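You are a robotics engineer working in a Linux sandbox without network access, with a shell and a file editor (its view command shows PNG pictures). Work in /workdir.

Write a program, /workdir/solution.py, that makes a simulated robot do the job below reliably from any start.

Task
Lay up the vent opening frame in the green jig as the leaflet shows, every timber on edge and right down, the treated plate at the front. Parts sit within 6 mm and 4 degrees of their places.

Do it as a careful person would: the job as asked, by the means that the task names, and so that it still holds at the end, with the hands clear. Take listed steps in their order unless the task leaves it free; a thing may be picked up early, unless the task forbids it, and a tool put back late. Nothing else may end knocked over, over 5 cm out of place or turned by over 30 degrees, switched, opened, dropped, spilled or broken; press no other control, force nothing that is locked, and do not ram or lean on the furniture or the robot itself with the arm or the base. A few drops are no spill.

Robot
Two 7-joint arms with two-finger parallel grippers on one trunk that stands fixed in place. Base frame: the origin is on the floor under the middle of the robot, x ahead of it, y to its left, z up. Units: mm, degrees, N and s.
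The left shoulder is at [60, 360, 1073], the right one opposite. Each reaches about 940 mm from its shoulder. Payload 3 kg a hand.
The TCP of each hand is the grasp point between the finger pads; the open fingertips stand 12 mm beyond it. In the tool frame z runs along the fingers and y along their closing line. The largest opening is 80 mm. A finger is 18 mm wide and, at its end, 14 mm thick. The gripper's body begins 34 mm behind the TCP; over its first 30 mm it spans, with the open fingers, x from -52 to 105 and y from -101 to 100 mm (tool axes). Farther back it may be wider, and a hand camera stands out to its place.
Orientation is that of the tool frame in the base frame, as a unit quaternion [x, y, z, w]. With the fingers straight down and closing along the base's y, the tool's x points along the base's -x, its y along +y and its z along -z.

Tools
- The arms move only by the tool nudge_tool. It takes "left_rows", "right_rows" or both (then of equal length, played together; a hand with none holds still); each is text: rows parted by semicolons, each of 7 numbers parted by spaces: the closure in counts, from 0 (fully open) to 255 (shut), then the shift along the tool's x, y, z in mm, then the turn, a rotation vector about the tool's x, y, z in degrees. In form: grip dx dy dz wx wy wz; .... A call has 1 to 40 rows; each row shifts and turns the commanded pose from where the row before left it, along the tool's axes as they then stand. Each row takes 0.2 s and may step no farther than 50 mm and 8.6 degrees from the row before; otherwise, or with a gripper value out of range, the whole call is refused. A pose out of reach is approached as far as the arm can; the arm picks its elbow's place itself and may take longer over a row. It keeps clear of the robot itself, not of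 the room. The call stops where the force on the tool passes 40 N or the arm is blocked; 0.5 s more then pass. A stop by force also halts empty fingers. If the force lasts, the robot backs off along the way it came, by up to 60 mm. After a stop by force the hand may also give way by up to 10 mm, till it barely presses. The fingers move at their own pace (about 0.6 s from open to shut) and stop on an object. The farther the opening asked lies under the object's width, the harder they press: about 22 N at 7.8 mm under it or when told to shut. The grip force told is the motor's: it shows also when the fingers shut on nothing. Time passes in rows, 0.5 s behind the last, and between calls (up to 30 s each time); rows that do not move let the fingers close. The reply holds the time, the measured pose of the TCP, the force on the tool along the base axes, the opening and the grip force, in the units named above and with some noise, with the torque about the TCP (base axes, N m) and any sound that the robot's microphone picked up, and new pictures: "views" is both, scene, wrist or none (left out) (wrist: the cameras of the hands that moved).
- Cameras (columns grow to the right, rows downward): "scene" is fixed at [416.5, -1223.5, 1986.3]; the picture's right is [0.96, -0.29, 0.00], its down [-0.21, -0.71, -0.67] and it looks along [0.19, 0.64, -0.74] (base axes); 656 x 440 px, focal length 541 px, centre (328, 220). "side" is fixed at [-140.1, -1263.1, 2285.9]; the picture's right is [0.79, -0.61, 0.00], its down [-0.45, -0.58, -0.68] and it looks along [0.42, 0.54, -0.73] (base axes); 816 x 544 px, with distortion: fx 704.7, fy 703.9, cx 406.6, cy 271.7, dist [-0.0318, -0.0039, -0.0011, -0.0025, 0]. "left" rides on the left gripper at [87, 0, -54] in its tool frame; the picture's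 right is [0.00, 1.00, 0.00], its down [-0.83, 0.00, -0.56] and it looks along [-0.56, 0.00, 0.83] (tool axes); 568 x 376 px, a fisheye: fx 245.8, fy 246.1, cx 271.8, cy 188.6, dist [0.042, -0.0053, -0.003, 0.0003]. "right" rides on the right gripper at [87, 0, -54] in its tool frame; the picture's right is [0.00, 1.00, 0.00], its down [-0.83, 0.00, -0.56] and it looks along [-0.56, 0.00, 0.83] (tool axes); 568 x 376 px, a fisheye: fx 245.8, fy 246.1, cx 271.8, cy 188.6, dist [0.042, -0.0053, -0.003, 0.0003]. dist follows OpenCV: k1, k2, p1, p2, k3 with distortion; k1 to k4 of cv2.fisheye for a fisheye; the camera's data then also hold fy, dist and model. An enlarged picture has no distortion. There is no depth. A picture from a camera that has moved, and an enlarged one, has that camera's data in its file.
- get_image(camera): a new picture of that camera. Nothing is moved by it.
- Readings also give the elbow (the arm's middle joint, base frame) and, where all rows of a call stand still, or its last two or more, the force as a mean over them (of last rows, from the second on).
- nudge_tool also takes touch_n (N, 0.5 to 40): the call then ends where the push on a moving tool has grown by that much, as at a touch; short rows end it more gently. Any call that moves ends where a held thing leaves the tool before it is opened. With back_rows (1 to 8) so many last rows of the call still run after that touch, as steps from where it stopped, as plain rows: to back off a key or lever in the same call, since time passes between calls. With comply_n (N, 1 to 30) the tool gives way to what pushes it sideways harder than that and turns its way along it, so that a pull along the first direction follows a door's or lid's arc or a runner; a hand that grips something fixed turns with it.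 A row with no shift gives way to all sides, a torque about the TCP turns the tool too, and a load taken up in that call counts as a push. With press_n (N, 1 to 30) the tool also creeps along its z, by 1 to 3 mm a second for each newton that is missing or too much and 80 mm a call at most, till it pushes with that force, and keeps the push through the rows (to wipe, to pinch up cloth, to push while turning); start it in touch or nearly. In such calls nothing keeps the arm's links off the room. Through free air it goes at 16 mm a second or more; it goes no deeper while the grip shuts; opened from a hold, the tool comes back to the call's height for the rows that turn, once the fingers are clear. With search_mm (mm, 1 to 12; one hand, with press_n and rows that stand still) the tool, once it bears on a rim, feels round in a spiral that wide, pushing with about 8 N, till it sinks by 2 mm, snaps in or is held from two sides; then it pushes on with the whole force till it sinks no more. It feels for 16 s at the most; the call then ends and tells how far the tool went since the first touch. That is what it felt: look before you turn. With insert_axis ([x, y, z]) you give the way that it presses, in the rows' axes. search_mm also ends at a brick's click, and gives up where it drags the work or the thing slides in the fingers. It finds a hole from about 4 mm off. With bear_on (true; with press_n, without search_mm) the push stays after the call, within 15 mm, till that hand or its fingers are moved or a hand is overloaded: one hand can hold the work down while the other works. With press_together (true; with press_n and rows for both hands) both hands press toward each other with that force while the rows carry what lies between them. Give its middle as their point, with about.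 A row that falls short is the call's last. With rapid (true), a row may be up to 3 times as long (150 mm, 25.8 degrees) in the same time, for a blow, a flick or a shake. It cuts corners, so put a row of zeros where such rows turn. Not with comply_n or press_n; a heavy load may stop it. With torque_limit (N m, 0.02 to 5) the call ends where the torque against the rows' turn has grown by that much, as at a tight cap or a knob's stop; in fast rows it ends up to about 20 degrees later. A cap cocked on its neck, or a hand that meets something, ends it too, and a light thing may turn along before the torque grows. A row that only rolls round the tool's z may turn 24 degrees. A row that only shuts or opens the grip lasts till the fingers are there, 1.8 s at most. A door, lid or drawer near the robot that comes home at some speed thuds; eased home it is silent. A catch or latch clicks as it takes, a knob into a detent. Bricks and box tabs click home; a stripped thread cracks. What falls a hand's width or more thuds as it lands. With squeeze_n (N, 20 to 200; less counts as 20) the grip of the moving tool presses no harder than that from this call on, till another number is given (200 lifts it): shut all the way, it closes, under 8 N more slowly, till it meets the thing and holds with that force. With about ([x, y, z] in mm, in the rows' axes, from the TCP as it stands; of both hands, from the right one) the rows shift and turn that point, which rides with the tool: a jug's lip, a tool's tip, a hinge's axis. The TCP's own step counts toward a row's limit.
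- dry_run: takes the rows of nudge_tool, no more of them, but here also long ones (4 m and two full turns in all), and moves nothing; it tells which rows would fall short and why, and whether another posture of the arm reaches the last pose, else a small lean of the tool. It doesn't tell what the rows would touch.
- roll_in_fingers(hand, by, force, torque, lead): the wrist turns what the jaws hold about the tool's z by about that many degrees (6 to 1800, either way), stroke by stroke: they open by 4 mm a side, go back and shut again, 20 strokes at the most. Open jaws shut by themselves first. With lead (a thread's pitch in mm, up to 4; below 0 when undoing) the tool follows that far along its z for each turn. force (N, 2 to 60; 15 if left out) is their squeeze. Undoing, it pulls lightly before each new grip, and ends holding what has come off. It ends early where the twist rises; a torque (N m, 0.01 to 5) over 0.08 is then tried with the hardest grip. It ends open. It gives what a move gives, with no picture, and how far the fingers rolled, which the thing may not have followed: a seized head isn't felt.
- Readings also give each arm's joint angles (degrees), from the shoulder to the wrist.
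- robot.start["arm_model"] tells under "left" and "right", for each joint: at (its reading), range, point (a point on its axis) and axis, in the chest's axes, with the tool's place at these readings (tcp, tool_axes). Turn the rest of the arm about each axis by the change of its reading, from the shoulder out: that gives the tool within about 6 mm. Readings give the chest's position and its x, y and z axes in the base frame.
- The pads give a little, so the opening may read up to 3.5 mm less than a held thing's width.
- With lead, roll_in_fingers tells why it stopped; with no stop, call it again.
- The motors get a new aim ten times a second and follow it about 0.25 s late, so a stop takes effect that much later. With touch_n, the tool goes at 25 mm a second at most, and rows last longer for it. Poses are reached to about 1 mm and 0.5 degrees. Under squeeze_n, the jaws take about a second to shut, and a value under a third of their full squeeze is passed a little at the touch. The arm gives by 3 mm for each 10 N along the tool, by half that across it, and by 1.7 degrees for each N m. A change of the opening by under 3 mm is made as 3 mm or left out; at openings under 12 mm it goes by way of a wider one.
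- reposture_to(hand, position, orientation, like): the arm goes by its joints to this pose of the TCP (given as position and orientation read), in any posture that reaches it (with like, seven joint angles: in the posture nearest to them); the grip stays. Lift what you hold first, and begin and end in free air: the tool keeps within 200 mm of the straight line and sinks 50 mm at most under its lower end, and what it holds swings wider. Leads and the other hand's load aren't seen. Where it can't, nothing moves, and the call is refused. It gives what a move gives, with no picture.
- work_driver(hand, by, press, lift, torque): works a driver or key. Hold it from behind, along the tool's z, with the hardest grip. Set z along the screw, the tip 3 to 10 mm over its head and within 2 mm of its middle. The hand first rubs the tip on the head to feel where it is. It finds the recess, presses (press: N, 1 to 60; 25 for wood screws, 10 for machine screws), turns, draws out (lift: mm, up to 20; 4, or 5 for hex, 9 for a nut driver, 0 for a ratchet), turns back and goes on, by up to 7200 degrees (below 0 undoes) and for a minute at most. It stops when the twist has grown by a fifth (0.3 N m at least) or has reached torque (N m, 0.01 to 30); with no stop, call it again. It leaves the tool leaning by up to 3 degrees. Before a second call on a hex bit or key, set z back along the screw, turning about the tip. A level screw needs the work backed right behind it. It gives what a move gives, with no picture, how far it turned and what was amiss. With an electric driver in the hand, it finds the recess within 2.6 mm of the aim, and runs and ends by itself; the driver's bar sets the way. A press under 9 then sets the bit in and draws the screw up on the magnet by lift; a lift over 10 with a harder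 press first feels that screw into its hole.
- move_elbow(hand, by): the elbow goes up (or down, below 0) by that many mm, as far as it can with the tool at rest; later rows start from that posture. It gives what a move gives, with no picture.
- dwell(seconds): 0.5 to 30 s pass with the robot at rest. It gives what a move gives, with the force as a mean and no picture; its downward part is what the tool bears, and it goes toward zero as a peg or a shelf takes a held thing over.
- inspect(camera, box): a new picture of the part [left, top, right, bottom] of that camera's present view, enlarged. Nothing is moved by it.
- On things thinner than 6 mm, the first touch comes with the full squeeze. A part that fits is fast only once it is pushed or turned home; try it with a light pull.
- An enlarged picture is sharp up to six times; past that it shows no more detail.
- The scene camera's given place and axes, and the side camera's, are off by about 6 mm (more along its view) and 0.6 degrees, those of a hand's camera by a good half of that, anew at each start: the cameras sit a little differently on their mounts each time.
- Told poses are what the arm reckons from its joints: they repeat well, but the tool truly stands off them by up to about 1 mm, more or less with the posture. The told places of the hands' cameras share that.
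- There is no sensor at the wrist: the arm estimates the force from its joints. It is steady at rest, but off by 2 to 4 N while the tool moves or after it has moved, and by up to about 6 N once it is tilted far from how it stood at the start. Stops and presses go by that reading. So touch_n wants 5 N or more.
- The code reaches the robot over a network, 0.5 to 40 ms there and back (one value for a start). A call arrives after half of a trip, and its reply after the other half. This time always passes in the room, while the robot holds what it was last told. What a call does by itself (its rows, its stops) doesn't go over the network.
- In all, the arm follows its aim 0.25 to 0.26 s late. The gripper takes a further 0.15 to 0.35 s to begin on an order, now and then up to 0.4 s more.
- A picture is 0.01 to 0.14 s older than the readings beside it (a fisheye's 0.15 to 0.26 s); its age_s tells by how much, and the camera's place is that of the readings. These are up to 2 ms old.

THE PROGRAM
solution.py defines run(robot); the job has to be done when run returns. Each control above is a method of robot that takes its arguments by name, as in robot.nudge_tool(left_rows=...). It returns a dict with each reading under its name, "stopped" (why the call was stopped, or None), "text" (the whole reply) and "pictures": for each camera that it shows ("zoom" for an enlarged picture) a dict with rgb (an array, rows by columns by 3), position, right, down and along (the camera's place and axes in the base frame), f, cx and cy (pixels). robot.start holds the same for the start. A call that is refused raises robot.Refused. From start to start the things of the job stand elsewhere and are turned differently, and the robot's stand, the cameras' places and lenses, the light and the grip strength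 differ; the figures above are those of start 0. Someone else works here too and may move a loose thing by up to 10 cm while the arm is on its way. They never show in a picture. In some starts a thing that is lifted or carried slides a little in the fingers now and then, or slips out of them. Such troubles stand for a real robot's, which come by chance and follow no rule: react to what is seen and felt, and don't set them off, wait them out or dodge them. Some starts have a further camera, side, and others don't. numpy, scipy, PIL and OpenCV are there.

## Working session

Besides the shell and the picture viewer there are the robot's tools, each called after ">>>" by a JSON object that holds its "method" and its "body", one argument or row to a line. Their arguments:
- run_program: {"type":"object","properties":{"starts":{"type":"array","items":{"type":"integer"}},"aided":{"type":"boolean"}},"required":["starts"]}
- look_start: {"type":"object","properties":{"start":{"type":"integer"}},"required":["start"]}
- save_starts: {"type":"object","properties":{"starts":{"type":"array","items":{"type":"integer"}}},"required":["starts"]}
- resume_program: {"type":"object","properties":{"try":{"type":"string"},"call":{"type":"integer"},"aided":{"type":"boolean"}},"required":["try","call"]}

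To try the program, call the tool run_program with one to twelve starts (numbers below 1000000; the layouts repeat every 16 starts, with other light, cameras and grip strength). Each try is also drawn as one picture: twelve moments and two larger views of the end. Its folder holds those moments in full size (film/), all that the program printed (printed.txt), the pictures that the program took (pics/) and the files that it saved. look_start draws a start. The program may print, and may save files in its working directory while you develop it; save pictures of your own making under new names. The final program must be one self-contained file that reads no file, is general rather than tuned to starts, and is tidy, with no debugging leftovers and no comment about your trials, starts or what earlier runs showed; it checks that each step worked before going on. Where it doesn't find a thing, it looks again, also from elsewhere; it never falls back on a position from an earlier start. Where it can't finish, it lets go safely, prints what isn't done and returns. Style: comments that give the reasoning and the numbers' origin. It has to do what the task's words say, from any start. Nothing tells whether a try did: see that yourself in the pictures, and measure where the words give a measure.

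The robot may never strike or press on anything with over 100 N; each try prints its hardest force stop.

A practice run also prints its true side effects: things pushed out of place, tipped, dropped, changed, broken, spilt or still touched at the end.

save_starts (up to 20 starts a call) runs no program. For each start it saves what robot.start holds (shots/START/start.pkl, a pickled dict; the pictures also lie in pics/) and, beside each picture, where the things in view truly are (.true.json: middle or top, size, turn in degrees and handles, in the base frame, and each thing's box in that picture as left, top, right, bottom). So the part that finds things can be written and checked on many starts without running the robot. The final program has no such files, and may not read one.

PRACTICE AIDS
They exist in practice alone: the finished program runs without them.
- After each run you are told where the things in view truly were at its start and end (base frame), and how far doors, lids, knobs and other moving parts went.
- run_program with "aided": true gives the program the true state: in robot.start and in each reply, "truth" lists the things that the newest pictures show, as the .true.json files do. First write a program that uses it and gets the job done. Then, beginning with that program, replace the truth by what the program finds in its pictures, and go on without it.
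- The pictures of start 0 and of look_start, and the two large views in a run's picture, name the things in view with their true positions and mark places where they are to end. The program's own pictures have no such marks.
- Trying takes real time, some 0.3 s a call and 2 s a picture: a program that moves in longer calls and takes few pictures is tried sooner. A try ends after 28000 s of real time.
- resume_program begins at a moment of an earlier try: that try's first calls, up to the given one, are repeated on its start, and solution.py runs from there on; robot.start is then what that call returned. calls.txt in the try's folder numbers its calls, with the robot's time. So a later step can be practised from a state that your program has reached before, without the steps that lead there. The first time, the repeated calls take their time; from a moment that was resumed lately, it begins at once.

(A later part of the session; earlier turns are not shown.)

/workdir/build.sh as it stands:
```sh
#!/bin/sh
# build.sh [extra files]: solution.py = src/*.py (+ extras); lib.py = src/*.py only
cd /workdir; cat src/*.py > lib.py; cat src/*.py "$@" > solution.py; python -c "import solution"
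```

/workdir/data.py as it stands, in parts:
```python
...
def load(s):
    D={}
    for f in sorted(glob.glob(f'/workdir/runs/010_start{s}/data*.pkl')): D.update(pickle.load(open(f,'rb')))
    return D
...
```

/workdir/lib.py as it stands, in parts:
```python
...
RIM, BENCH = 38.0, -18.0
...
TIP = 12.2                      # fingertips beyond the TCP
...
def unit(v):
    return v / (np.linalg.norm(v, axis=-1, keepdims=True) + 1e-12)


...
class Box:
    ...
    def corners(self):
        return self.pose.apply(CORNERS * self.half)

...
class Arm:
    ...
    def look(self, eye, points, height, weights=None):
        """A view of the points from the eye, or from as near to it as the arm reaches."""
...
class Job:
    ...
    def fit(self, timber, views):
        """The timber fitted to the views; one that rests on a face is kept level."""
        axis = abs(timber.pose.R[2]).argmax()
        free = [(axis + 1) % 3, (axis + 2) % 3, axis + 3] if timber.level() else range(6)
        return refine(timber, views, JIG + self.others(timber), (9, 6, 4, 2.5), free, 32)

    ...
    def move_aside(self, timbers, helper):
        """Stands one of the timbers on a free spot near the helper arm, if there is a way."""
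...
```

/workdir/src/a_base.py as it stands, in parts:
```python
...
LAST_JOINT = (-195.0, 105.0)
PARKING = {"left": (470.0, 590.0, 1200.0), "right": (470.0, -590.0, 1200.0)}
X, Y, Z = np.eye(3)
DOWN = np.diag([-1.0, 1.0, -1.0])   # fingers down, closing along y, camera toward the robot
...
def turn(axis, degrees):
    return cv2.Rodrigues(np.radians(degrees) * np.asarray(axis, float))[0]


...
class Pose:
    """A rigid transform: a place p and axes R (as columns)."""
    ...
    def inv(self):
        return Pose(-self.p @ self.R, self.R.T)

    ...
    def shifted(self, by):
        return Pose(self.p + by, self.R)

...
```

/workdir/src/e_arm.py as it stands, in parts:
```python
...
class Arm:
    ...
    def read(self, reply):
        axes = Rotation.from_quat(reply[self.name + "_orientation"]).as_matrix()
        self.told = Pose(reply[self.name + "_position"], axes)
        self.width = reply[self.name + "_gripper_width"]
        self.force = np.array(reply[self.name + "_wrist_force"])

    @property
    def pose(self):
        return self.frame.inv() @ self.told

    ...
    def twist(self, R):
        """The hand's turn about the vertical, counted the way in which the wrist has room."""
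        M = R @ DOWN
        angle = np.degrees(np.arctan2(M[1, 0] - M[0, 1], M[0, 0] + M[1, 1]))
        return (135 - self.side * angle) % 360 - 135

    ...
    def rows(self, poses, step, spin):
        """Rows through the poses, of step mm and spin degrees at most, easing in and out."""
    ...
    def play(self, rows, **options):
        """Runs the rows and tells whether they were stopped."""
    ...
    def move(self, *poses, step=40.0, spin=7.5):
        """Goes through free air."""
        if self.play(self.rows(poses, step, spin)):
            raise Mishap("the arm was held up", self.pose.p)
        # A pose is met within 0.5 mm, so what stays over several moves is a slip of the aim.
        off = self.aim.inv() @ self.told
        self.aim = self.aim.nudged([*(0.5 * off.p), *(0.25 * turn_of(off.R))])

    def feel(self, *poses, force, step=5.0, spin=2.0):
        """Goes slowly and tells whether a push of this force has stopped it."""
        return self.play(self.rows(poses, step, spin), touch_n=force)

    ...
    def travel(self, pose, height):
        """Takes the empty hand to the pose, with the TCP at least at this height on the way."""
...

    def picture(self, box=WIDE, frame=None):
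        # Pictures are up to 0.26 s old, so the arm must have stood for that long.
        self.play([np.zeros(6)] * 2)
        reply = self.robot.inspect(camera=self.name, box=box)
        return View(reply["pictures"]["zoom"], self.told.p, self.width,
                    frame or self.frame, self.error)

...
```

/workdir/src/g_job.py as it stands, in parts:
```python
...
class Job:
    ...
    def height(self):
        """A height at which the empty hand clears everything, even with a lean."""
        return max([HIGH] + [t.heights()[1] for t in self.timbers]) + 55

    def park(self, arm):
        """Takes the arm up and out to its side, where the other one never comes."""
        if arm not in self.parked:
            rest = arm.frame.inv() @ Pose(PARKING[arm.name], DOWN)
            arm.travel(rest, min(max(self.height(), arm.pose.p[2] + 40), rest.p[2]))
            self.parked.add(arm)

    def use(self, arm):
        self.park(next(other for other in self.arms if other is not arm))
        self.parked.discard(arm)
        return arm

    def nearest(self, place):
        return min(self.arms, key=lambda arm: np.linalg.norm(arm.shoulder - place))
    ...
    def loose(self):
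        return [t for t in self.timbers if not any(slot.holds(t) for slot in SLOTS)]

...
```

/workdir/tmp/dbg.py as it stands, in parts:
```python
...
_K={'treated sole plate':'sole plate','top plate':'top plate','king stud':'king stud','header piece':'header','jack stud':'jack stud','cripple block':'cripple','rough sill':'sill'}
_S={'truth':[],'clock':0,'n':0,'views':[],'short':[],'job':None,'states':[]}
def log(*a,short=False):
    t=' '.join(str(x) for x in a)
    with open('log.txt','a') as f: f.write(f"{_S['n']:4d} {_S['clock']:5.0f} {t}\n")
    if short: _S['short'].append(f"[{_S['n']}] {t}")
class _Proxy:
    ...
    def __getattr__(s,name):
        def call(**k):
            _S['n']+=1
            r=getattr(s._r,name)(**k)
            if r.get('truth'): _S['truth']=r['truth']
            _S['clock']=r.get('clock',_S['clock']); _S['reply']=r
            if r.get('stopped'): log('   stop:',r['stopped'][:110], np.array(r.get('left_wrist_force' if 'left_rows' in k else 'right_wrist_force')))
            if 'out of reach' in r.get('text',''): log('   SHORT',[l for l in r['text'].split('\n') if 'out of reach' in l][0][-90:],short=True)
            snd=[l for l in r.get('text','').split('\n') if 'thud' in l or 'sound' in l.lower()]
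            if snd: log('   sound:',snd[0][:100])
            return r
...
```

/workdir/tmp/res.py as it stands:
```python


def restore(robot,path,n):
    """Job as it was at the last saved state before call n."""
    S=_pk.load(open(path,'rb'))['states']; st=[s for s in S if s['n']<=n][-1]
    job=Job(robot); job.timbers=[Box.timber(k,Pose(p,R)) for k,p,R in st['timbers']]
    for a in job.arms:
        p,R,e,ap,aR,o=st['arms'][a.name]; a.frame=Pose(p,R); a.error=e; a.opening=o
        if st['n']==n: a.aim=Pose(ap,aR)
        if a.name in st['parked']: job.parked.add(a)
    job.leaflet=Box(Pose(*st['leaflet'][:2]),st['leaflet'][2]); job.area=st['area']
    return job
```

>>> {"method": "run_program", "body": {
  "starts": [0,2,4,22,24,27,28,31],
  "aided": true
}}

```text
start 0: the program ran to its end; ended at 900 s after 474 calls; force stops 0; side effects: none; picture: runs/020_start0/film.png
truly, at the start (base frame, mm): treated sole plate middle [708.0, 263.0, 844.0], turned -3.0 degrees; top plate middle [742.0, -558.0, 844.0], turned -3.0 degrees; king stud middle [598.0, 178.0, 844.0], turned 6.0 degrees; king stud middle [819.0, -467.0, 844.0], turned 2.0 degrees; header piece middle [763.0, 344.0, 844.0], turned 3.0 degrees; header piece middle [740.0, -649.0, 844.0], turned 1.0 degrees; jack stud middle [610.0, 456.0, 844.0], turned -19.0 degrees; jack stud middle [834.0, 454.0, 844.0], turned 11.0 degrees; cripple block middle [798.0, 178.0, 844.0], turned 1.0 degrees; cripple block middle [599.0, -474.0, 844.0], turned -1.0 degrees; cripple block middle [508.0, -478.0, 844.0], turned 17.0 degrees; rough sill middle [778.0, -730.0, 844.0], turned -4.0 degrees
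truly, at the end (base frame, mm): treated sole plate middle [548.0, -150.0, 862.0], turned -90.0 degrees; top plate middle [872.0, -150.0, 862.0], turned -90.0 degrees; king stud middle [711.0, 73.0, 862.0], turned 0.0 degrees; king stud middle [711.0, -373.0, 862.0], turned 0.0 degrees; header piece middle [796.0, -151.0, 862.0], turned 90.0 degrees; header piece middle [834.0, -149.0, 862.0], turned 90.0 degrees; jack stud middle [672.0, 35.0, 862.0], turned 0.0 degrees; jack stud middle [673.0, -333.0, 862.0], turned 0.0 degrees; cripple block middle [602.0, -5.0, 862.0], turned 0.0 degrees; cripple block middle [603.0, -150.0, 862.0], turned 0.0 degrees; cripple block middle [603.0, -295.0, 862.0], turned 0.0 degrees; rough sill middle [778.0, -730.0, 844.0], turned -4.0 degrees
Stopped: the arm was held up
[472]    SHORT ow 14 (row 14: joint 1 at its end (1 is at the shoulder); short by 3.0 mm and 0.0 degrees)
[472] MISHAP the arm was held up [ -11. -554.  171.]
[473]    SHORT  row 2 (row 2: joint 1 at its end (1 is at the shoulder); short by 9.0 mm and 0.0 degrees)
[473] MISHAP the arm was held up [ -10. -552.  176.]
[474]    SHORT  row 2 (row 2: joint 1 at its end (1 is at the shoulder); short by 3.0 mm and 0.0 degrees)
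[474] MISHAP the arm was held up [ -10. -551.  185.]
[474] CRASH , in withdraw
    arm.move(arm.pose.shifted(Z * max(200 - arm.pose.p[2], 20)), step=15)
    ~~~~~~~~^^^^^^^^^^^^^^^^^^^^^^^^^^^^^^^^^^^^^^^^^^^^^^^^^^^^^^^^^^^^^
  File "solution.py", line 876, in move
    raise Mishap("the arm was held up", self.pose.p)
<run_path>.Mishap: the arm was held up

During handling of the above exception, another exception occurred:

Traceback (most recent call last):
  File "solution.py", line 1626, in run
    try: _run(_Proxy(robot))
         ~~~~^^^^^^^^^^^^^^^
  File "solution.py", line 1552, in run
    job.withdraw()
    ~~~~~~~~~~~~^^
  File "solution.py", line 1520, in withdraw
    arm.move(arm.pose.shifted(Z * max(200 - arm.pose.p[2], 20)), step=15)
    ~~~~~~~~^^^^^^^^^^^^^^^^^^^^^^^^^^^^^^^^^^^^^^^^^^^^^^^^^^^^^^^^^^^^^
  File "solution.py", line 876, in move
    raise Mishap("the arm was held up", self.pose.p)
<run_path>.Mishap: the arm was held up

[474] END 1111s real, 101 views, open 1

start 2: the program ran to its end; ended at 347 s after 198 calls; force stops 0; side effects: none; picture: runs/020_start2/film.png
truly, at the start (base frame, mm): treated sole plate middle [714.0, 256.0, 844.0], turned 2.0 degrees; top plate middle [780.0, -575.0, 844.0], turned 1.0 degrees; king stud middle [611.0, 177.0, 844.0], turned 3.0 degrees; king stud middle [813.0, -479.0, 844.0], turned 9.0 degrees; header piece middle [782.0, 331.0, 844.0], turned 1.0 degrees; header piece middle [710.0, -652.0, 844.0], turned 1.0 degrees; jack stud middle [599.0, 449.0, 844.0], turned 23.0 degrees; jack stud middle [860.0, 439.0, 844.0], turned -14.0 degrees; cripple block middle [916.0, 190.0, 844.0], turned -1.0 degrees; cripple block middle [592.0, -484.0, 844.0], turned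 -2.0 degrees; cripple block middle [485.0, -455.0, 844.0], turned -8.0 degrees; rough sill middle [735.0, -746.0, 844.0], turned 6.0 degrees
truly, at the end (base frame, mm): treated sole plate middle [548.0, -151.0, 862.0], turned -90.0 degrees; top plate middle [777.0, -537.0, 819.0], turned 1.0 degrees; king stud middle [611.0, 177.0, 844.0], turned 3.0 degrees; king stud middle [810.0, -440.0, 846.0], turned 0.0 degrees; header piece middle [782.0, 331.0, 844.0], turned 1.0 degrees; header piece middle [710.0, -652.0, 844.0], turned 1.0 degrees; jack stud middle [599.0, 449.0, 844.0], turned 23.0 degrees; jack stud middle [860.0, 439.0, 844.0], turned -14.0 degrees; cripple block middle [503.0, 336.0, 844.0], turned 0.0 degrees; cripple block middle [588.0, -456.0, 844.0], turned 7.0 degrees; cripple block middle [485.0, -455.0, 844.0], turned -8.0 degrees; rough sill middle [735.0, -746.0, 844.0], turned 6.0 degrees
Stopped: no top plate can be gripped
Not in place: top plate, king stud, king stud, header, header, jack stud, jack stud, cripple, cripple, cripple, sill
[147] MISHAP a timber slipped from the fingers [  69. -425.  131.]
[195] STUCK no top plate can be gripped
[198] END 415s real, 51 views, open 11

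start 4: the program ran to its end; ended at 956 s after 508 calls; force stops 0; side effects: none; picture: runs/020_start4/film.png
truly, at the start (base frame, mm): treated sole plate middle [814.0, 254.0, 844.0], turned -2.0 degrees; top plate middle [725.0, -544.0, 844.0], turned 1.0 degrees; king stud middle [608.0, 193.0, 844.0], turned 0.0 degrees; king stud middle [820.0, -484.0, 844.0], turned 0.0 degrees; header piece middle [650.0, 337.0, 844.0], turned 0.0 degrees; header piece middle [703.0, -641.0, 844.0], turned -1.0 degrees; jack stud middle [605.0, 450.0, 844.0], turned 16.0 degrees; jack stud middle [860.0, 408.0, 844.0], turned 2.0 degrees; cripple block middle [829.0, 182.0, 844.0], turned 0.0 degrees; cripple block middle [605.0, -476.0, 844.0], turned 2.0 degrees; cripple block middle [513.0, -477.0, 844.0], turned 12.0 degrees; rough sill middle [696.0, -756.0, 844.0], turned 3.0 degrees
truly, at the end (base frame, mm): treated sole plate middle [548.0, -150.0, 862.0], turned -90.0 degrees; top plate middle [873.0, -150.0, 862.0], turned 90.0 degrees; king stud middle [710.0, 72.0, 862.0], turned 0.0 degrees; king stud middle [712.0, -372.0, 862.0], turned 0.0 degrees; header piece middle [796.0, -149.0, 862.0], turned 90.0 degrees; header piece middle [834.0, -150.0, 862.0], turned 90.0 degrees; jack stud middle [671.0, 34.0, 862.0], turned 0.0 degrees; jack stud middle [671.0, -334.0, 862.0], turned 0.0 degrees; cripple block middle [602.0, -4.0, 862.0], turned 0.0 degrees; cripple block middle [603.0, -151.0, 862.0], turned 0.0 degrees; cripple block middle [602.0, -294.0, 862.0], turned 0.0 degrees; rough sill middle [696.0, -756.0, 844.0], turned 3.0 degrees
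Stopped: the arm was held up
[506]    SHORT row 1 (row 1: joint 1 at its end (1 is at the shoulder); short by 12.0 mm and 0.0 degrees)
[506] MISHAP the arm was held up [ -90. -613.  168.]
[507]    SHORT  row 3 (row 3: joint 1 at its end (1 is at the shoulder); short by 7.0 mm and 0.0 degrees)
[507] MISHAP the arm was held up [ -89. -612.  183.]
[508]    SHORT  row 3 (row 3: joint 1 at its end (1 is at the shoulder); short by 7.0 mm and 0.0 degrees)
[508] MISHAP the arm was held up [ -88. -610.  193.]
[508] CRASH , in withdraw
    arm.move(arm.pose.shifted(Z * max(200 - arm.pose.p[2], 20)), step=15)
    ~~~~~~~~^^^^^^^^^^^^^^^^^^^^^^^^^^^^^^^^^^^^^^^^^^^^^^^^^^^^^^^^^^^^^
  File "solution.py", line 876, in move
    raise Mishap("the arm was held up", self.pose.p)
<run_path>.Mishap: the arm was held up

During handling of the above exception, another exception occurred:

Traceback (most recent call last):
  File "solution.py", line 1626, in run
    try: _run(_Proxy(robot))
         ~~~~^^^^^^^^^^^^^^^
  File "solution.py", line 1552, in run
    job.withdraw()
    ~~~~~~~~~~~~^^
  File "solution.py", line 1520, in withdraw
    arm.move(arm.pose.shifted(Z * max(200 - arm.pose.p[2], 20)), step=15)
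    ~~~~~~~~^^^^^^^^^^^^^^^^^^^^^^^^^^^^^^^^^^^^^^^^^^^^^^^^^^^^^^^^^^^^^
  File "solution.py", line 876, in move
    raise Mishap("the arm was held up", self.pose.p)
<run_path>.Mishap: the arm was held up

[508] END 1155s real, 109 views, open 1

start 22: the program ran to its end; ended at 936 s after 489 calls; force stops 0; side effects: none; picture: runs/020_start22/film.png
truly, at the start (base frame, mm): treated sole plate middle [790.0, 253.0, 844.0], turned 2.0 degrees; top plate middle [769.0, -552.0, 844.0], turned 3.0 degrees; king stud middle [602.0, 187.0, 844.0], turned -1.0 degrees; king stud middle [821.0, -481.0, 844.0], turned 1.0 degrees; header piece middle [736.0, 337.0, 844.0], turned 0.0 degrees; header piece middle [678.0, -638.0, 844.0], turned -3.0 degrees; jack stud middle [566.0, 408.0, 844.0], turned -4.0 degrees; jack stud middle [790.0, 400.0, 844.0], turned 2.0 degrees; cripple block middle [917.0, 164.0, 844.0], turned 4.0 degrees; cripple block middle [596.0, -460.0, 844.0], turned -1.0 degrees; cripple block middle [505.0, -477.0, 844.0], turned 1.0 degrees; rough sill middle [749.0, -742.0, 844.0], turned -2.0 degrees
truly, at the end (base frame, mm): treated sole plate middle [548.0, -150.0, 862.0], turned -90.0 degrees; top plate middle [872.0, -149.0, 862.0], turned 90.0 degrees; king stud middle [711.0, 73.0, 862.0], turned 0.0 degrees; king stud middle [711.0, -372.0, 862.0], turned 0.0 degrees; header piece middle [796.0, -149.0, 862.0], turned 90.0 degrees; header piece middle [834.0, -149.0, 862.0], turned 90.0 degrees; jack stud middle [674.0, -333.0, 862.0], turned 0.0 degrees; jack stud middle [671.0, 34.0, 862.0], turned -1.0 degrees; cripple block middle [602.0, -5.0, 862.0], turned 1.0 degrees; cripple block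 middle [602.0, -294.0, 862.0], turned 0.0 degrees; cripple block middle [603.0, -150.0, 862.0], turned 0.0 degrees; rough sill middle [749.0, -742.0, 844.0], turned -2.0 degrees
Stopped: the arm was held up
[487]    SHORT w 16 (row 16: joint 1 at its end (1 is at the shoulder); short by 11.0 mm and 0.0 degrees)
[487] MISHAP the arm was held up [ -37. -576.  168.]
[488]    SHORT row 3 (row 3: joint 1 at its end (1 is at the shoulder); short by 10.0 mm and 0.0 degrees)
[488] MISHAP the arm was held up [ -36. -574.  179.]
[489]    SHORT  row 3 (row 3: joint 1 at its end (1 is at the shoulder); short by 7.0 mm and 0.0 degrees)
[489] MISHAP the arm was held up [ -36. -573.  190.]
[489] CRASH , in withdraw
    arm.move(arm.pose.shifted(Z * max(200 - arm.pose.p[2], 20)), step=15)
    ~~~~~~~~^^^^^^^^^^^^^^^^^^^^^^^^^^^^^^^^^^^^^^^^^^^^^^^^^^^^^^^^^^^^^
  File "solution.py", line 876, in move
    raise Mishap("the arm was held up", self.pose.p)
<run_path>.Mishap: the arm was held up

During handling of the above exception, another exception occurred:

Traceback (most recent call last):
  File "solution.py", line 1626, in run
    try: _run(_Proxy(robot))
         ~~~~^^^^^^^^^^^^^^^
  File "solution.py", line 1552, in run
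    job.withdraw()
    ~~~~~~~~~~~~^^
  File "solution.py", line 1520, in withdraw
    arm.move(arm.pose.shifted(Z * max(200 - arm.pose.p[2], 20)), step=15)
    ~~~~~~~~^^^^^^^^^^^^^^^^^^^^^^^^^^^^^^^^^^^^^^^^^^^^^^^^^^^^^^^^^^^^^
  File "solution.py", line 876, in move
    raise Mishap("the arm was held up", self.pose.p)
<run_path>.Mishap: the arm was held up

[489] END 1126s real, 103 views, open 1

start 24: the program ran to its end; ended at 981 s after 502 calls; force stops 0; side effects: none; picture: runs/020_start24/film.png
truly, at the start (base frame, mm): treated sole plate middle [756.0, 260.0, 844.0], turned 0.0 degrees; top plate middle [796.0, -566.0, 844.0], turned 0.0 degrees; king stud middle [621.0, 191.0, 844.0], turned 1.0 degrees; king stud middle [819.0, -484.0, 844.0], turned 4.0 degrees; header piece middle [677.0, 351.0, 844.0], turned 2.0 degrees; header piece middle [751.0, -647.0, 844.0], turned -3.0 degrees; jack stud middle [615.0, 456.0, 844.0], turned 4.0 degrees; jack stud middle [923.0, 438.0, 844.0], turned 15.0 degrees; cripple block middle [840.0, 180.0, 844.0], turned -1.0 degrees; cripple block middle [619.0, -483.0, 844.0], turned 4.0 degrees; cripple block middle [486.0, -521.0, 844.0], turned -23.0 degrees; rough sill middle [683.0, -758.0, 844.0], turned -1.0 degrees
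truly, at the end (base frame, mm): treated sole plate middle [548.0, -150.0, 862.0], turned -90.0 degrees; top plate middle [872.0, -150.0, 862.0], turned 90.0 degrees; king stud middle [711.0, 73.0, 862.0], turned 0.0 degrees; king stud middle [711.0, -373.0, 862.0], turned 0.0 degrees; header piece middle [796.0, -149.0, 862.0], turned 90.0 degrees; header piece middle [834.0, -150.0, 862.0], turned 90.0 degrees; jack stud middle [674.0, 34.0, 862.0], turned 0.0 degrees; jack stud middle [672.0, -335.0, 862.0], turned 0.0 degrees; cripple block middle [602.0, -150.0, 862.0], turned 0.0 degrees; cripple block middle [602.0, -294.0, 862.0], turned 0.0 degrees; cripple block middle [602.0, -5.0, 862.0], turned 0.0 degrees; rough sill middle [659.0, -150.0, 862.0], turned 90.0 degrees
[502] END 1191s real, 108 views, open 0

start 27: the program ran to its end; ended at 969 s after 518 calls; force stops 0; side effects: none; picture: runs/020_start27/film.png
truly, at the start (base frame, mm): treated sole plate middle [694.0, 262.0, 844.0], turned -2.0 degrees; top plate middle [775.0, -552.0, 844.0], turned 2.0 degrees; king stud middle [635.0, 190.0, 844.0], turned 0.0 degrees; king stud middle [823.0, -470.0, 844.0], turned -1.0 degrees; header piece middle [652.0, 335.0, 844.0], turned 0.0 degrees; header piece middle [822.0, -637.0, 844.0], turned 3.0 degrees; jack stud middle [608.0, 409.0, 844.0], turned -3.0 degrees; jack stud middle [844.0, 455.0, 844.0], turned 9.0 degrees; cripple block middle [847.0, 171.0, 844.0], turned -13.0 degrees; cripple block middle [593.0, -463.0, 844.0], turned 1.0 degrees; cripple block middle [482.0, -466.0, 844.0], turned 0.0 degrees; rough sill middle [685.0, -742.0, 844.0], turned 9.0 degrees
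truly, at the end (base frame, mm): treated sole plate middle [548.0, -149.0, 862.0], turned -90.0 degrees; top plate middle [873.0, -149.0, 862.0], turned 90.0 degrees; king stud middle [710.0, 73.0, 862.0], turned 0.0 degrees; king stud middle [711.0, -372.0, 862.0], turned 0.0 degrees; header piece middle [797.0, -149.0, 862.0], turned 90.0 degrees; header piece middle [835.0, -150.0, 862.0], turned 90.0 degrees; jack stud middle [672.0, 34.0, 862.0], turned 0.0 degrees; jack stud middle [675.0, -333.0, 862.0], turned 0.0 degrees; cripple block middle [603.0, -150.0, 862.0], turned 0.0 degrees; cripple block middle [603.0, -294.0, 862.0], turned -1.0 degrees; cripple block middle [602.0, -4.0, 862.0], turned 0.0 degrees; rough sill middle [659.0, -149.0, 862.0], turned 90.0 degrees
[441] MISHAP a timber doesn't sit as it should [-107.  144.   44.]
[518] END 1184s real, 113 views, open 0

start 28: the program ran to its end; ended at 962 s after 508 calls; force stops 0; side effects: none; picture: runs/020_start28/film.png
truly, at the start (base frame, mm): treated sole plate middle [751.0, 264.0, 844.0], turned -2.0 degrees; top plate middle [745.0, -565.0, 844.0], turned -3.0 degrees; king stud middle [647.0, 184.0, 844.0], turned 7.0 degrees; king stud middle [818.0, -466.0, 844.0], turned 0.0 degrees; header piece middle [789.0, 334.0, 844.0], turned 0.0 degrees; header piece middle [698.0, -653.0, 844.0], turned 0.0 degrees; jack stud middle [560.0, 426.0, 844.0], turned -13.0 degrees; jack stud middle [920.0, 440.0, 844.0], turned -18.0 degrees; cripple block middle [850.0, 186.0, 844.0], turned -14.0 degrees; cripple block middle [612.0, -469.0, 844.0], turned -1.0 degrees; cripple block middle [485.0, -488.0, 844.0], turned -6.0 degrees; rough sill middle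 [746.0, -711.0, 844.0], turned 1.0 degrees
truly, at the end (base frame, mm): treated sole plate middle [548.0, -150.0, 862.0], turned -90.0 degrees; top plate middle [873.0, -150.0, 862.0], turned -90.0 degrees; king stud middle [712.0, 73.0, 862.0], turned 0.0 degrees; king stud middle [710.0, -373.0, 862.0], turned 0.0 degrees; header piece middle [795.0, -149.0, 862.0], turned 90.0 degrees; header piece middle [835.0, -149.0, 862.0], turned 90.0 degrees; jack stud middle [672.0, 34.0, 862.0], turned 0.0 degrees; jack stud middle [673.0, -334.0, 862.0], turned 0.0 degrees; cripple block middle [701.0, 195.0, 819.0], turned -103.0 degrees; cripple block middle [603.0, -294.0, 862.0], turned -1.0 degrees; cripple block middle [602.0, -4.0, 862.0], turned 0.0 degrees; rough sill middle [746.0, -711.0, 844.0], turned 1.0 degrees
Stopped: no cripple can be gripped
Not in place: cripple, sill
[347] MISHAP a timber slipped from the fingers [ 59. 499.  74.]
[488] MISHAP a timber slipped from the fingers [110. 296. 158.]
[506] STUCK no cripple can be gripped
[508] END 1176s real, 112 views, open 2

start 31: the program ran to its end; ended at 946 s after 493 calls; force stops 0; side effects: none; picture: runs/020_start31/film.png
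truly, at the start (base frame, mm): treated sole plate middle [770.0, 258.0, 844.0], turned 4.0 degrees; top plate middle [774.0, -551.0, 844.0], turned 2.0 degrees; king stud middle [640.0, 178.0, 844.0], turned -1.0 degrees; king stud middle [826.0, -473.0, 844.0], turned -1.0 degrees; header piece middle [700.0, 347.0, 844.0], turned 2.0 degrees; header piece middle [768.0, -645.0, 844.0], turned 2.0 degrees; jack stud middle [560.0, 448.0, 844.0], turned -18.0 degrees; jack stud middle [857.0, 454.0, 844.0], turned 28.0 degrees; cripple block middle [873.0, 173.0, 844.0], turned 1.0 degrees; cripple block middle [609.0, -481.0, 844.0], turned -9.0 degrees; cripple block middle [480.0, -497.0, 844.0], turned -2.0 degrees; rough sill middle [768.0, -729.0, 844.0], turned -8.0 degrees
truly, at the end (base frame, mm): treated sole plate middle [548.0, -151.0, 862.0], turned -90.0 degrees; top plate middle [873.0, -150.0, 862.0], turned 90.0 degrees; king stud middle [712.0, 73.0, 862.0], turned 0.0 degrees; king stud middle [712.0, -373.0, 862.0], turned 0.0 degrees; header piece middle [795.0, -148.0, 862.0], turned 90.0 degrees; header piece middle [833.0, -148.0, 862.0], turned 90.0 degrees; jack stud middle [671.0, 34.0, 862.0], turned 0.0 degrees; jack stud middle [672.0, -334.0, 862.0], turned -1.0 degrees; cripple block middle [602.0, -4.0, 862.0], turned 0.0 degrees; cripple block middle [602.0, -294.0, 862.0], turned -1.0 degrees; cripple block middle [603.0, -150.0, 862.0], turned 0.0 degrees; rough sill middle [768.0, -729.0, 844.0], turned -8.0 degrees
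Stopped: the arm was held up
[490]    SHORT  row 1 (row 1: joint 1 at its end (1 is at the shoulder); short by 4.0 mm and 0.0 degrees)
[490] MISHAP the arm was held up [ -12. -557.  167.]
[491]    SHORT row 3 (row 3: joint 1 at its end (1 is at the shoulder); short by 11.0 mm and 0.0 degrees)
[491] MISHAP the arm was held up [ -10. -554.  178.]
[493]    SHORT  row 1 (row 1: joint 1 at its end (1 is at the shoulder); short by 7.0 mm and 0.0 degrees)
[493] MISHAP the arm was held up [ -10. -553.  200.]
[493] CRASH Traceback (most recent call last):
  File "solution.py", line 1626, in run
    try: _run(_Proxy(robot))
         ~~~~^^^^^^^^^^^^^^^
  File "solution.py", line 1554, in run
    job.park(arm)
    ~~~~~~~~^^^^^
  File "solution.py", line 1220, in park
    arm.travel(rest, min(max(self.height(), arm.pose.p[2] + 40), rest.p[2]))
    ~~~~~~~~~~^^^^^^^^^^^^^^^^^^^^^^^^^^^^^^^^^^^^^^^^^^^^^^^^^^^^^^^^^^^^^^
  File "solution.py", line 903, in travel
    self.move(self.drawn_in(up))
    ~~~~~~~~~^^^^^^^^^^^^^^^^^^^
  File "solution.py", line 876, in move
    raise Mishap("the arm was held up", self.pose.p)
<run_path>.Mishap: the arm was held up

[493] END 1196s real, 104 views, open 1
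```

```bash
cd /workdir; tail -12 runs/020_start0/log.txt | cut -c1-160 | head -3; ls runs/020_start0; tail -4 runs/020_start0/calls.txt | cut -c1-300; python - <<'E'
import pickle
s=pickle.load(open('shots/0/start.pkl','rb'))
for h in ('right','left'):
    m=s['arm_model'][h]; print(h, m.keys() if isinstance(m,dict) else type(m))
    print(m)
E
grep -h leaflet runs/020_start*/log.txt; grep -E "PICK|MISHAP|exam|fit" runs/020_start0/log.txt | tail -8 | cut -c1-170
```

```text
         ~~~~^^^^^^^^^^^^^^^
  File "solution.py", line 1552, in run
    job.withdraw()
calls.txt
dbg.pkl
film
film.png
log.txt
pics
printed.txt
solution.py
471 892.5 s inspect
472 897.4 s nudge_tool
473 899.0 s nudge_tool
474 899.9 s nudge_tool
right dict_keys(['at', 'range', 'point', 'axis', 'slides', 'tcp', 'tool_axes'])
{'at': [6.47, -18.22, 8.1, 138.08, 2.91, 60.0, 12.71], 'range': [[-164.0, 164.0], [-99.0, 99.0], [-164.0, 164.0], [6.0, 174.0], [-164.0, 164.0], [-33.0, 179.0], [-209.0, 119.0]], 'point': [[60.0, -360.0, 0.0], [60.0, -360.0, 0.0], [-38.2, -371.1, 300.2], [37.6, -350.8, 325.7], [401.3, -264.5, 205.1], [401.3, -264.5, 205.1], [487.1, -245.2, 98.1]], 'axis': [[0.0, 0.0, 1.0], [-0.1127, 0.9936, 0.0], [-0.3107, -0.0353, 0.9499], [-0.2445, 0.9686, -0.044], [0.8448, 0.1905, -0.5], [-0.2201, 0.9755, -0.0001], [0.0001, -0.0001, -1.0]], 'slides': [False, False, False, False, False, False, False], 'tcp': [487.1, -245.2, -1.9], 'tool_axes': [[-1.0, 0.0, -0.0001], [0.0, 1.0, -0.0001], [0.0001, -0.0001, -1.0]]}
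left dict_keys(['at', 'range', 'point', 'axis', 'slides', 'tcp', 'tool_axes'])
{'at': [16.67, 8.35, 3.71, 105.95, -0.59, 65.71, 20.59], 'range': [[-164.0, 164.0], [-99.0, 99.0], [-164.0, 164.0], [6.0, 174.0], [-164.0, 164.0], [-33.0, 179.0], [-209.0, 119.0]], 'point': [[60.0, 360.0, 0.0], [60.0, 360.0, 0.0], [104.0, 346.8, 312.6], [180.5, 318.4, 300.7], [540.2, 184.2, 218.0], [540.2, 184.2, 218.0], [622.6, 153.3, 111.0]], 'axis': [[0.0, 0.0, -1.0], [0.2868, 0.958, 0.0], [-0.1391, 0.0417, -0.9894], [0.3475, 0.9376, -0.0094], [-0.8534, 0.3204, 0.4112], [0.3515, 0.9362, 0.0], [-0.0002, 0.0, 1.0]], 'slides': [False, False, False, False, False, False, False], 'tcp': [622.6, 153.3, 11.0], 'tool_axes': [[-1.0, -0.0001, -0.0002], [-0.0001, 1.0, 0.0], [0.0002, 0.0, -1.0]]}
  87   134 leaflet [[242.0, 264.0], [278.0, -154.0]]
  87   133 leaflet [[254.0, 253.0], [362.0, -153.0]]
  87   135 leaflet [[295.0, 309.0], [265.0, -109.0]]
  87   136 leaflet [[343.0, 185.0], [249.0, -225.0]]
  87   133 leaflet [[388.0, 222.0], [316.0, -192.0]]
  87   136 leaflet [[243.0, 252.0], [309.0, -162.0]]
  87   134 leaflet [[370.0, 224.0], [334.0, -194.0]]
  87   137 leaflet [[238.0, 303.0], [346.0, -103.0]]
 447   850 PICK right cripple [-112.3 -324.3   26.5] h-0.9 t0.0 err [-1.3 -0.3  0.5] yaw 0.1 truetilt 0 d12 L0 u0 o52 r0 -> slot [-103.     0.   162.5]
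 450   855   fit 1 cripple [-112.2 -324.    26.5] h-0.6 t0.0 err [-1.2 -0.   0.5] yaw 0.4 truetilt 0 clarity 0.98
 454   862   fit 2 cripple [-112.2 -324.    26.5] h-0.8 t0.0 err [-1.2 -0.   0.5] yaw 0.2 truetilt 0 clarity 0.89
 471   892   exam cripple [-108.3   -0.    44.8] h-179.7 t0.3 err [-1.3 -0.   0.8] yaw 0.3 truetilt 0 clarity 0.97
 471   892 PICK right sill [  66.4 -580.8   26.5] h176.2 t0.0 err [-1.6 -0.8  0.5] yaw 0.2 truetilt 0 d12 L-10 u0 o52 r0 -> slot [-48.    1.2 174.4]
 472   897 MISHAP the arm was held up [ -11. -554.  171.]
 473   899 MISHAP the arm was held up [ -10. -552.  176.]
 474   900 MISHAP the arm was held up [ -10. -551.  185.]
```

View /workdir/runs/020_start0/film.png

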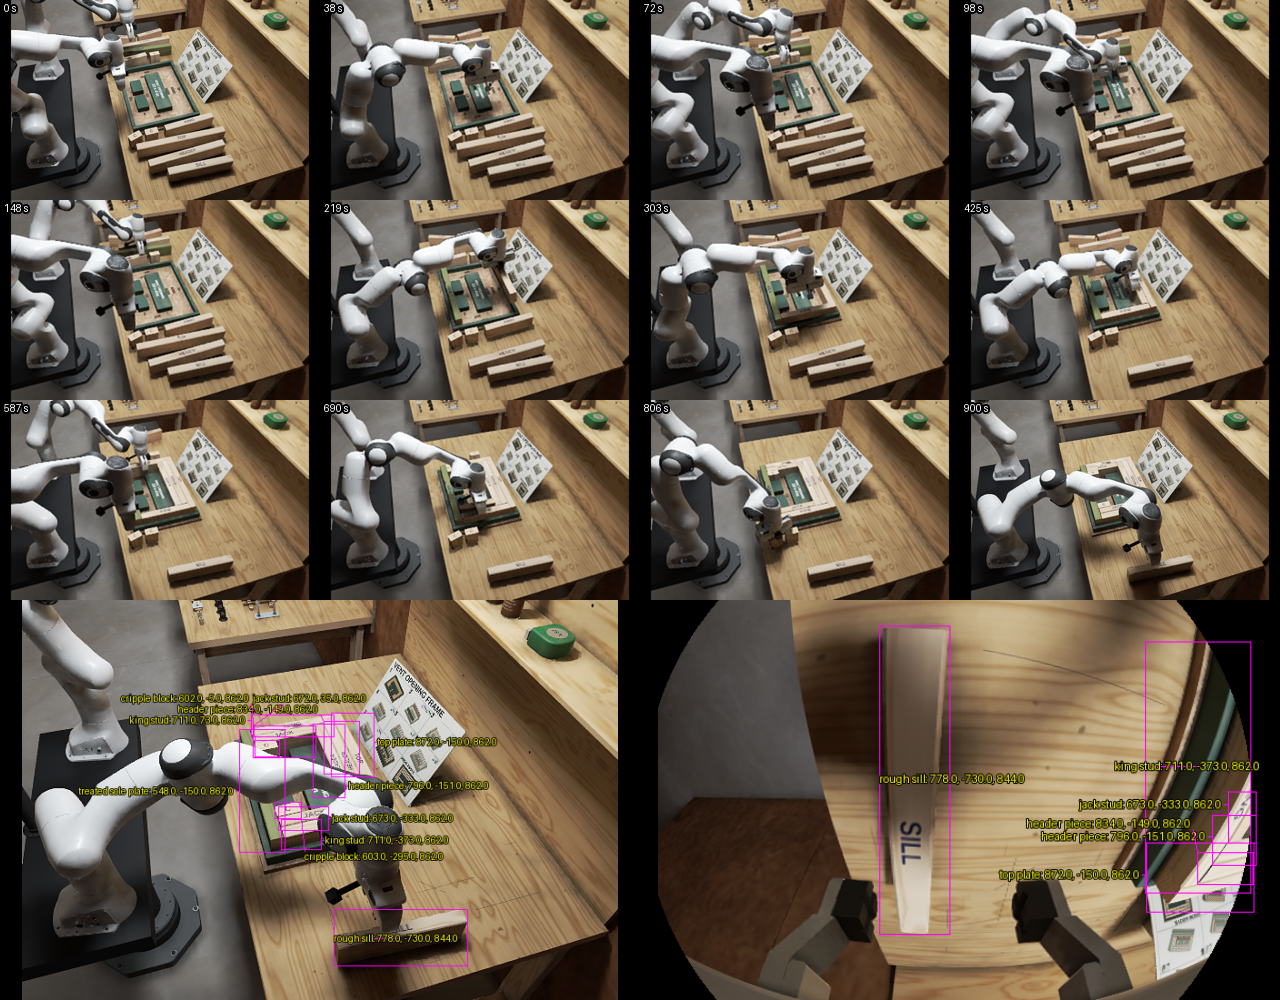

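```bash
cd /workdir; python - <<'E'
def sub(f,a,b,n=1):
    s=open(f).read(); assert s.count(a)>=1,(f,a); open(f,'w').write(s.replace(a,b,n))
sub('src/a_base.py','''PARKING =''','''POSTURE = [0, 0, 0, 120, 0, 60, 0]     # elbow up, with the turning joints in mid-range
PARKING =''')
sub('src/e_arm.py','''        self.force = np.array(reply[self.name + "_wrist_force"])
''','''        self.force = np.array(reply[self.name + "_wrist_force"])
        self.joints = np.array(reply[self.name + "_joint angles"])
''')
sub('src/e_arm.py','''    def picture(self''','''    def wound_up(self):
        """Near the shoulder, joints 1 and 3 line up and may wind against each other."""
        return abs(self.joints[[0, 2, 4]]).max() > 95

    def unwind(self):
        """Goes to the parking place by the joints, into a posture with room to all sides."""
        self.read(self.robot.reposture_to(hand=self.name, position=list(PARKING[self.name]),
                                          orientation=[0, 1, 0, 0], like=POSTURE))
        self.aim = self.told

    def picture(self''')
sub('src/g_job.py','''        if arm not in self.parked:
            rest = arm.frame.inv() @ Pose(PARKING[arm.name], DOWN)
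            arm.travel(rest, min(max(self.height(), arm.pose.p[2] + 40), rest.p[2]))
            self.parked.add(arm)
''','''        if arm not in self.parked:
            rest = arm.frame.inv() @ Pose(PARKING[arm.name], DOWN)
            try:
                arm.travel(rest, min(max(self.height(), arm.pose.p[2] + 40), rest.p[2]))
            except Mishap:
                if not arm.wound_up():
                    raise
            if arm.wound_up():
                arm.unwind()
            self.parked.add(arm)
''')
sub('src/g_job.py','''        self.parked.discard(arm)
''','''        if arm.wound_up():
            self.park(arm)
        self.parked.discard(arm)
''')
sub('src/g_job.py','''                arm.move(arm.pose.shifted(Z * max(200 - arm.pose.p[2], 20)), step=15)''','''                arm.play(arm.rows([arm.pose.shifted(Z * max(200 - arm.pose.p[2], 20))], 15, 5))''')
sub('tmp/dbg.py','''            if r.get('stopped'):''','''            for h in('left','right'):
                j=r.get(h+'_joint angles')
                if j is not None and (h+'_rows' in k or k.get('hand')==h):
                    w=max(abs(j[0]),abs(j[2]),abs(j[4]))
                    if abs(w-_S.get(h,0))>20 and max(w,_S.get(h,0))>70 or name=='reposture_to': log('   joints',name[:5],h,np.round(j),np.round(r[h+'_position']))
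                    if abs(w-_S.get(h,0))>20: _S[h]=w
            if r.get('stopped'):''')
E
cat > tmp/x.py <<'E'

def tr(name):
    x=[x for x in _S['truth'] if _K.get(x['name'])==name][0]
    return np.array(x['centre'])-(711,-150,818),x['yaw'],x['tilt']
def _run(robot):
    job=restore(robot,'/workdir/runs/020_start0/dbg.pkl',471); arm=job.arms[0]
    print(arm.joints); job.use(arm); print(arm.joints, arm.told.p)
    sill=job.loose()[0]; arm.opening=0
    ax,n=sill.pose.R[:,0],sill.pose.R[:,1]
    if n[1]<0: ax,n=-ax,-n
    spot=sill.pose.p*(1,1,0)-60*ax*np.sign(ax[0])
    # hand on the jig side of the sill; the sill lies at tool -x (spin 0) or +x (spin 180)
    for spin,ss in((0,(14,20,26,32,38,44,50,56)),(180,(20,35,50,65,80,95,104,112))):
        R=np.array([-n,np.cross(Z,-n),Z]).T@turn(Z,spin)@DOWN
        out=[]
        for s in ss:
            top=Pose(spot+n*(19+s)+Z*(71-20),R)
            if s==ss[0]: arm.travel(top,160)
            else: arm.move(top)
            hit=arm.feel(top.shifted(-Z*52),force=5,step=2)
            out.append((s,bool(hit),round(float(71-arm.pose.p[2]),1)))
            arm.move(top)
        print(spin,arm.twist(R).round(),out,tr('sill'))
E
./build.sh tmp/dbg.py tmp/res.py tmp/x.py
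```

```text
(no output)
```

>>> {"method": "resume_program", "body": {
  "try": "020_start0",
  "call": 471,
  "aided": true
}}

```text
start 0: the program ran to its end; ended at 1022 s after 54 calls; force stops 0; side effects: none; picture: runs/021_start0/film.png
truly, at the start (base frame, mm): treated sole plate middle [708.0, 263.0, 844.0], turned -3.0 degrees; top plate middle [742.0, -558.0, 844.0], turned -3.0 degrees; king stud middle [598.0, 178.0, 844.0], turned 6.0 degrees; king stud middle [819.0, -467.0, 844.0], turned 2.0 degrees; header piece middle [763.0, 344.0, 844.0], turned 3.0 degrees; header piece middle [740.0, -649.0, 844.0], turned 1.0 degrees; jack stud middle [610.0, 456.0, 844.0], turned -19.0 degrees; jack stud middle [834.0, 454.0, 844.0], turned 11.0 degrees; cripple block middle [798.0, 178.0, 844.0], turned 1.0 degrees; cripple block middle [599.0, -474.0, 844.0], turned -1.0 degrees; cripple block middle [508.0, -478.0, 844.0], turned 17.0 degrees; rough sill middle [778.0, -730.0, 844.0], turned -4.0 degrees
truly, at the end (base frame, mm): treated sole plate middle [548.0, -150.0, 862.0], turned -90.0 degrees; top plate middle [872.0, -150.0, 862.0], turned -90.0 degrees; king stud middle [711.0, 73.0, 862.0], turned 0.0 degrees; king stud middle [711.0, -373.0, 862.0], turned 0.0 degrees; header piece middle [796.0, -151.0, 862.0], turned 90.0 degrees; header piece middle [834.0, -149.0, 862.0], turned 90.0 degrees; jack stud middle [672.0, 35.0, 862.0], turned 0.0 degrees; jack stud middle [673.0, -333.0, 862.0], turned 0.0 degrees; cripple block middle [602.0, -5.0, 862.0], turned 0.0 degrees; cripple block middle [603.0, -150.0, 862.0], turned 0.0 degrees; cripple block middle [603.0, -295.0, 862.0], turned 0.0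 degrees; rough sill middle [778.0, -730.0, 844.0], turned -4.0 degrees
[-123.9  -28.5  129.6   98.1   24.    64.8   -1.6]
[ -7.5 -17.6 -18.9 117.5  -5.6  79.2 -24.6] [ 469.8 -590.4 1199.6]
0 -94.0 [(14, True, 35.7), (20, True, 44.9), (26, True, 45.0), (32, True, 45.2), (38, True, 45.0), (44, True, 45.2), (50, True, 47.0), (56, False, 71.7)] (array([  67., -580.,   26.]), -4.0, 0)
180 86.0 [(20, False, 70.7), (35, False, 70.2), (50, True, 57.2), (65, True, 49.2), (80, True, 49.9), (95, True, 51.6), (104, True, 66.0), (112, False, 71.9)] (array([  67., -580.,   26.]), -4.0, 0)
[54] END 80s real, 0 views, open 1
```

```bash
cd /workdir
cat > tmp/x.py <<'E'

def tr(name):
    x=[x for x in _S['truth'] if _K.get(x['name'])==name][0]
    return np.array(x['centre'])-(711,-150,818),x['yaw'],x['tilt']
def locate(job,arm,t):
    p,yaw,tilt=tr(t.kind)
    flat=tilt>45 and tilt<135
    t.pose=Pose([p[0],p[1],1 if flat else 26.5],turn(Z,yaw)@turn(X,90*flat))
    arm.opening=80
    V=[arm.look(t.pose.p+(-100,s*50,260),t.corners(),150) for s in(-1,1)]
    f,c=job.fit(t,V); t.pose=f.pose
    return flat,c
def frame(t,sign):
    ax=t.pose.R[:,0]*np.sign(t.pose.R[0,0]); return ax,np.cross(Z,ax)*sign
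def tip(job,arm,t,sign):
    ax,n=frame(t,sign); arm.opening=0
    R=np.array([n,np.cross(Z,n),Z]).T@turn(Z,180)@DOWN
    a=Pose(t.pose.p*(1,1,0)-n*36+Z*(71-10+TIP),R)
    arm.travel(a,150); arm.move(a.shifted(n*55),step=6); arm.move(a.shifted(n*30+Z*80))
def rake(job,arm,t,sign,opening,d,pre,lam,along=0,end=78):
    ax,out=frame(t,sign); axis=np.cross(Z,out)   # turning about axis takes the top outward
    R0=np.array([-out,np.cross(Z,-out),Z]).T@turn(Z,180)@DOWN   # tool x toward the timber
    edge=t.pose.p*(1,1,0)+out*44.5+Z*BENCH+ax*along
    def hand(phi,press):
        if phi<=45: pivot,rel=-3*out,(3-d)*out+38*Z
        else: pivot,rel=1.24*out,-d*out+35*Z
        r=turn(axis,phi)@rel; c=edge+pivot+r-press*unit(r)
        R=turn(axis,lam*phi/75)@R0
        return Pose(c-R@(9,0,TIP),R)
    arm.opening=opening
    arm.travel(hand(0,-15),150)
    hit=arm.feel(hand(0,5),force=5,step=2); z=(arm.pose.p-hand(0,0).p).round(1); F=[]
    for seg in ([0],[5,10,15,20],[25,30,35,40],[45,50,55,60],[65,70,end]):
        st=arm.play(arm.rows([hand(p,pre*max(1-p/70,0)).shifted(Z*(z[2]+0.7)) for p in seg],2.5,2))
        F.append((round(float(arm.force@out)),round(float(arm.force[2])),tr(t.kind)[2]))
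        if st: break
    arm.move(arm.pose.shifted(out*14+3*Z),step=3); arm.move(arm.pose.shifted(out*4+Z*130),step=15)
    return bool(hit),z[2],F
def _run(robot):
    job=restore(robot,'/workdir/runs/020_start0/dbg.pkl',471); arm=job.arms[0]
    job.use(arm); t=job.loose()[0]; flat=False
    for par in ((0,8,4,8),(80,8,4,8),(0,8,6,8),(0,11,6,8),(0,6,3,8),(0,8,2,8)):
        if not flat:
            tip(job,arm,t,1 if t.pose.p[1]<-500 else -1); flat,c=locate(job,arm,t)
        if not flat: print('not flat',tr('sill')); continue
        b=tr('sill'); r=rake(job,arm,t,-1 if t.pose.p[1]>-520 else 1,*par); print(par,round(c,2),b,r,tr('sill'))
        flat,c=locate(job,arm,t)
E
./build.sh tmp/dbg.py tmp/res.py tmp/x.py
```

```text
(no output)
```

>>> {"method": "resume_program", "body": {
  "try": "020_start0",
  "call": 471,
  "aided": true
}}

```text
start 0: the program ran to its end; ended at 907 s after 5 calls; force stops 0; side effects: none; picture: runs/022_start0/film.png
truly, at the start (base frame, mm): treated sole plate middle [708.0, 263.0, 844.0], turned -3.0 degrees; top plate middle [742.0, -558.0, 844.0], turned -3.0 degrees; king stud middle [598.0, 178.0, 844.0], turned 6.0 degrees; king stud middle [819.0, -467.0, 844.0], turned 2.0 degrees; header piece middle [763.0, 344.0, 844.0], turned 3.0 degrees; header piece middle [740.0, -649.0, 844.0], turned 1.0 degrees; jack stud middle [610.0, 456.0, 844.0], turned -19.0 degrees; jack stud middle [834.0, 454.0, 844.0], turned 11.0 degrees; cripple block middle [798.0, 178.0, 844.0], turned 1.0 degrees; cripple block middle [599.0, -474.0, 844.0], turned -1.0 degrees; cripple block middle [508.0, -478.0, 844.0], turned 17.0 degrees; rough sill middle [778.0, -730.0, 844.0], turned -4.0 degrees
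truly, at the end (base frame, mm): treated sole plate middle [548.0, -150.0, 862.0], turned -90.0 degrees; top plate middle [872.0, -150.0, 862.0], turned -90.0 degrees; king stud middle [711.0, 73.0, 862.0], turned 0.0 degrees; king stud middle [711.0, -373.0, 862.0], turned 0.0 degrees; header piece middle [796.0, -151.0, 862.0], turned 90.0 degrees; header piece middle [834.0, -149.0, 862.0], turned 90.0 degrees; jack stud middle [672.0, 35.0, 862.0], turned 0.0 degrees; jack stud middle [673.0, -333.0, 862.0], turned 0.0 degrees; cripple block middle [602.0, -5.0, 862.0], turned 0.0 degrees; cripple block middle [603.0, -150.0, 862.0], turned 0.0 degrees; cripple block middle [603.0, -295.0, 862.0], turned 0.0 degrees; rough sill middle [778.0, -730.0, 844.0], turned -4.0 degrees
[5]    SHORT s far as the arm can: row 3 (row 3: the arm is stretched; short by 9.0 mm and 0.0 degrees)
[5] MISHAP the arm was held up [  49. -606.  107.]
[5] CRASH Traceback (most recent call last):
  File "solution.py", line 1652, in run
    try: _run(_Proxy(robot))
         ~~~~^^^^^^^^^^^^^^^
  File "solution.py", line 1713, in _run
    tip(job,arm,t,1 if t.pose.p[1]<-500 else -1); flat,c=locate(job,arm,t)
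    ~~~^^^^^^^^^^^^^^^^^^^^^^^^^^^^^^^^^^^^^^^^^
  File "solution.py", line 1688, in tip
    arm.travel(a,150); arm.move(a.shifted(n*55),step=6); arm.move(a.shifted(n*30+Z*80))
    ~~~~~~~~~~^^^^^^^
  File "solution.py", line 908, in travel
    self.move(pose)
    ~~~~~~~~~^^^^^^
  File "solution.py", line 878, in move
    raise Mishap("the arm was held up", self.pose.p)
<run_path>.Mishap: the arm was held up

[5] END 10s real, 0 views, open 1
```

```bash
cd /workdir; python - <<'E'
s=open('tmp/x.py').read()
s=s.replace("job.use(arm); t=job.loose()[0]; flat=False\n","job.use(arm); job.area=np.array([-70,-520]),np.array([-60,-510]); job.move_aside(job.loose(),arm); t=job.loose()[0]; flat=False\n")
s=s.replace("1 if t.pose.p[1]<-500 else -1","1 if t.pose.p[1]<-470 else -1").replace("-1 if t.pose.p[1]>-520 else 1","-1 if t.pose.p[1]>-480 else 1")
open('tmp/x.py','w').write(s)
E
./build.sh tmp/dbg.py tmp/res.py tmp/x.py
```

```text
(no output)
```

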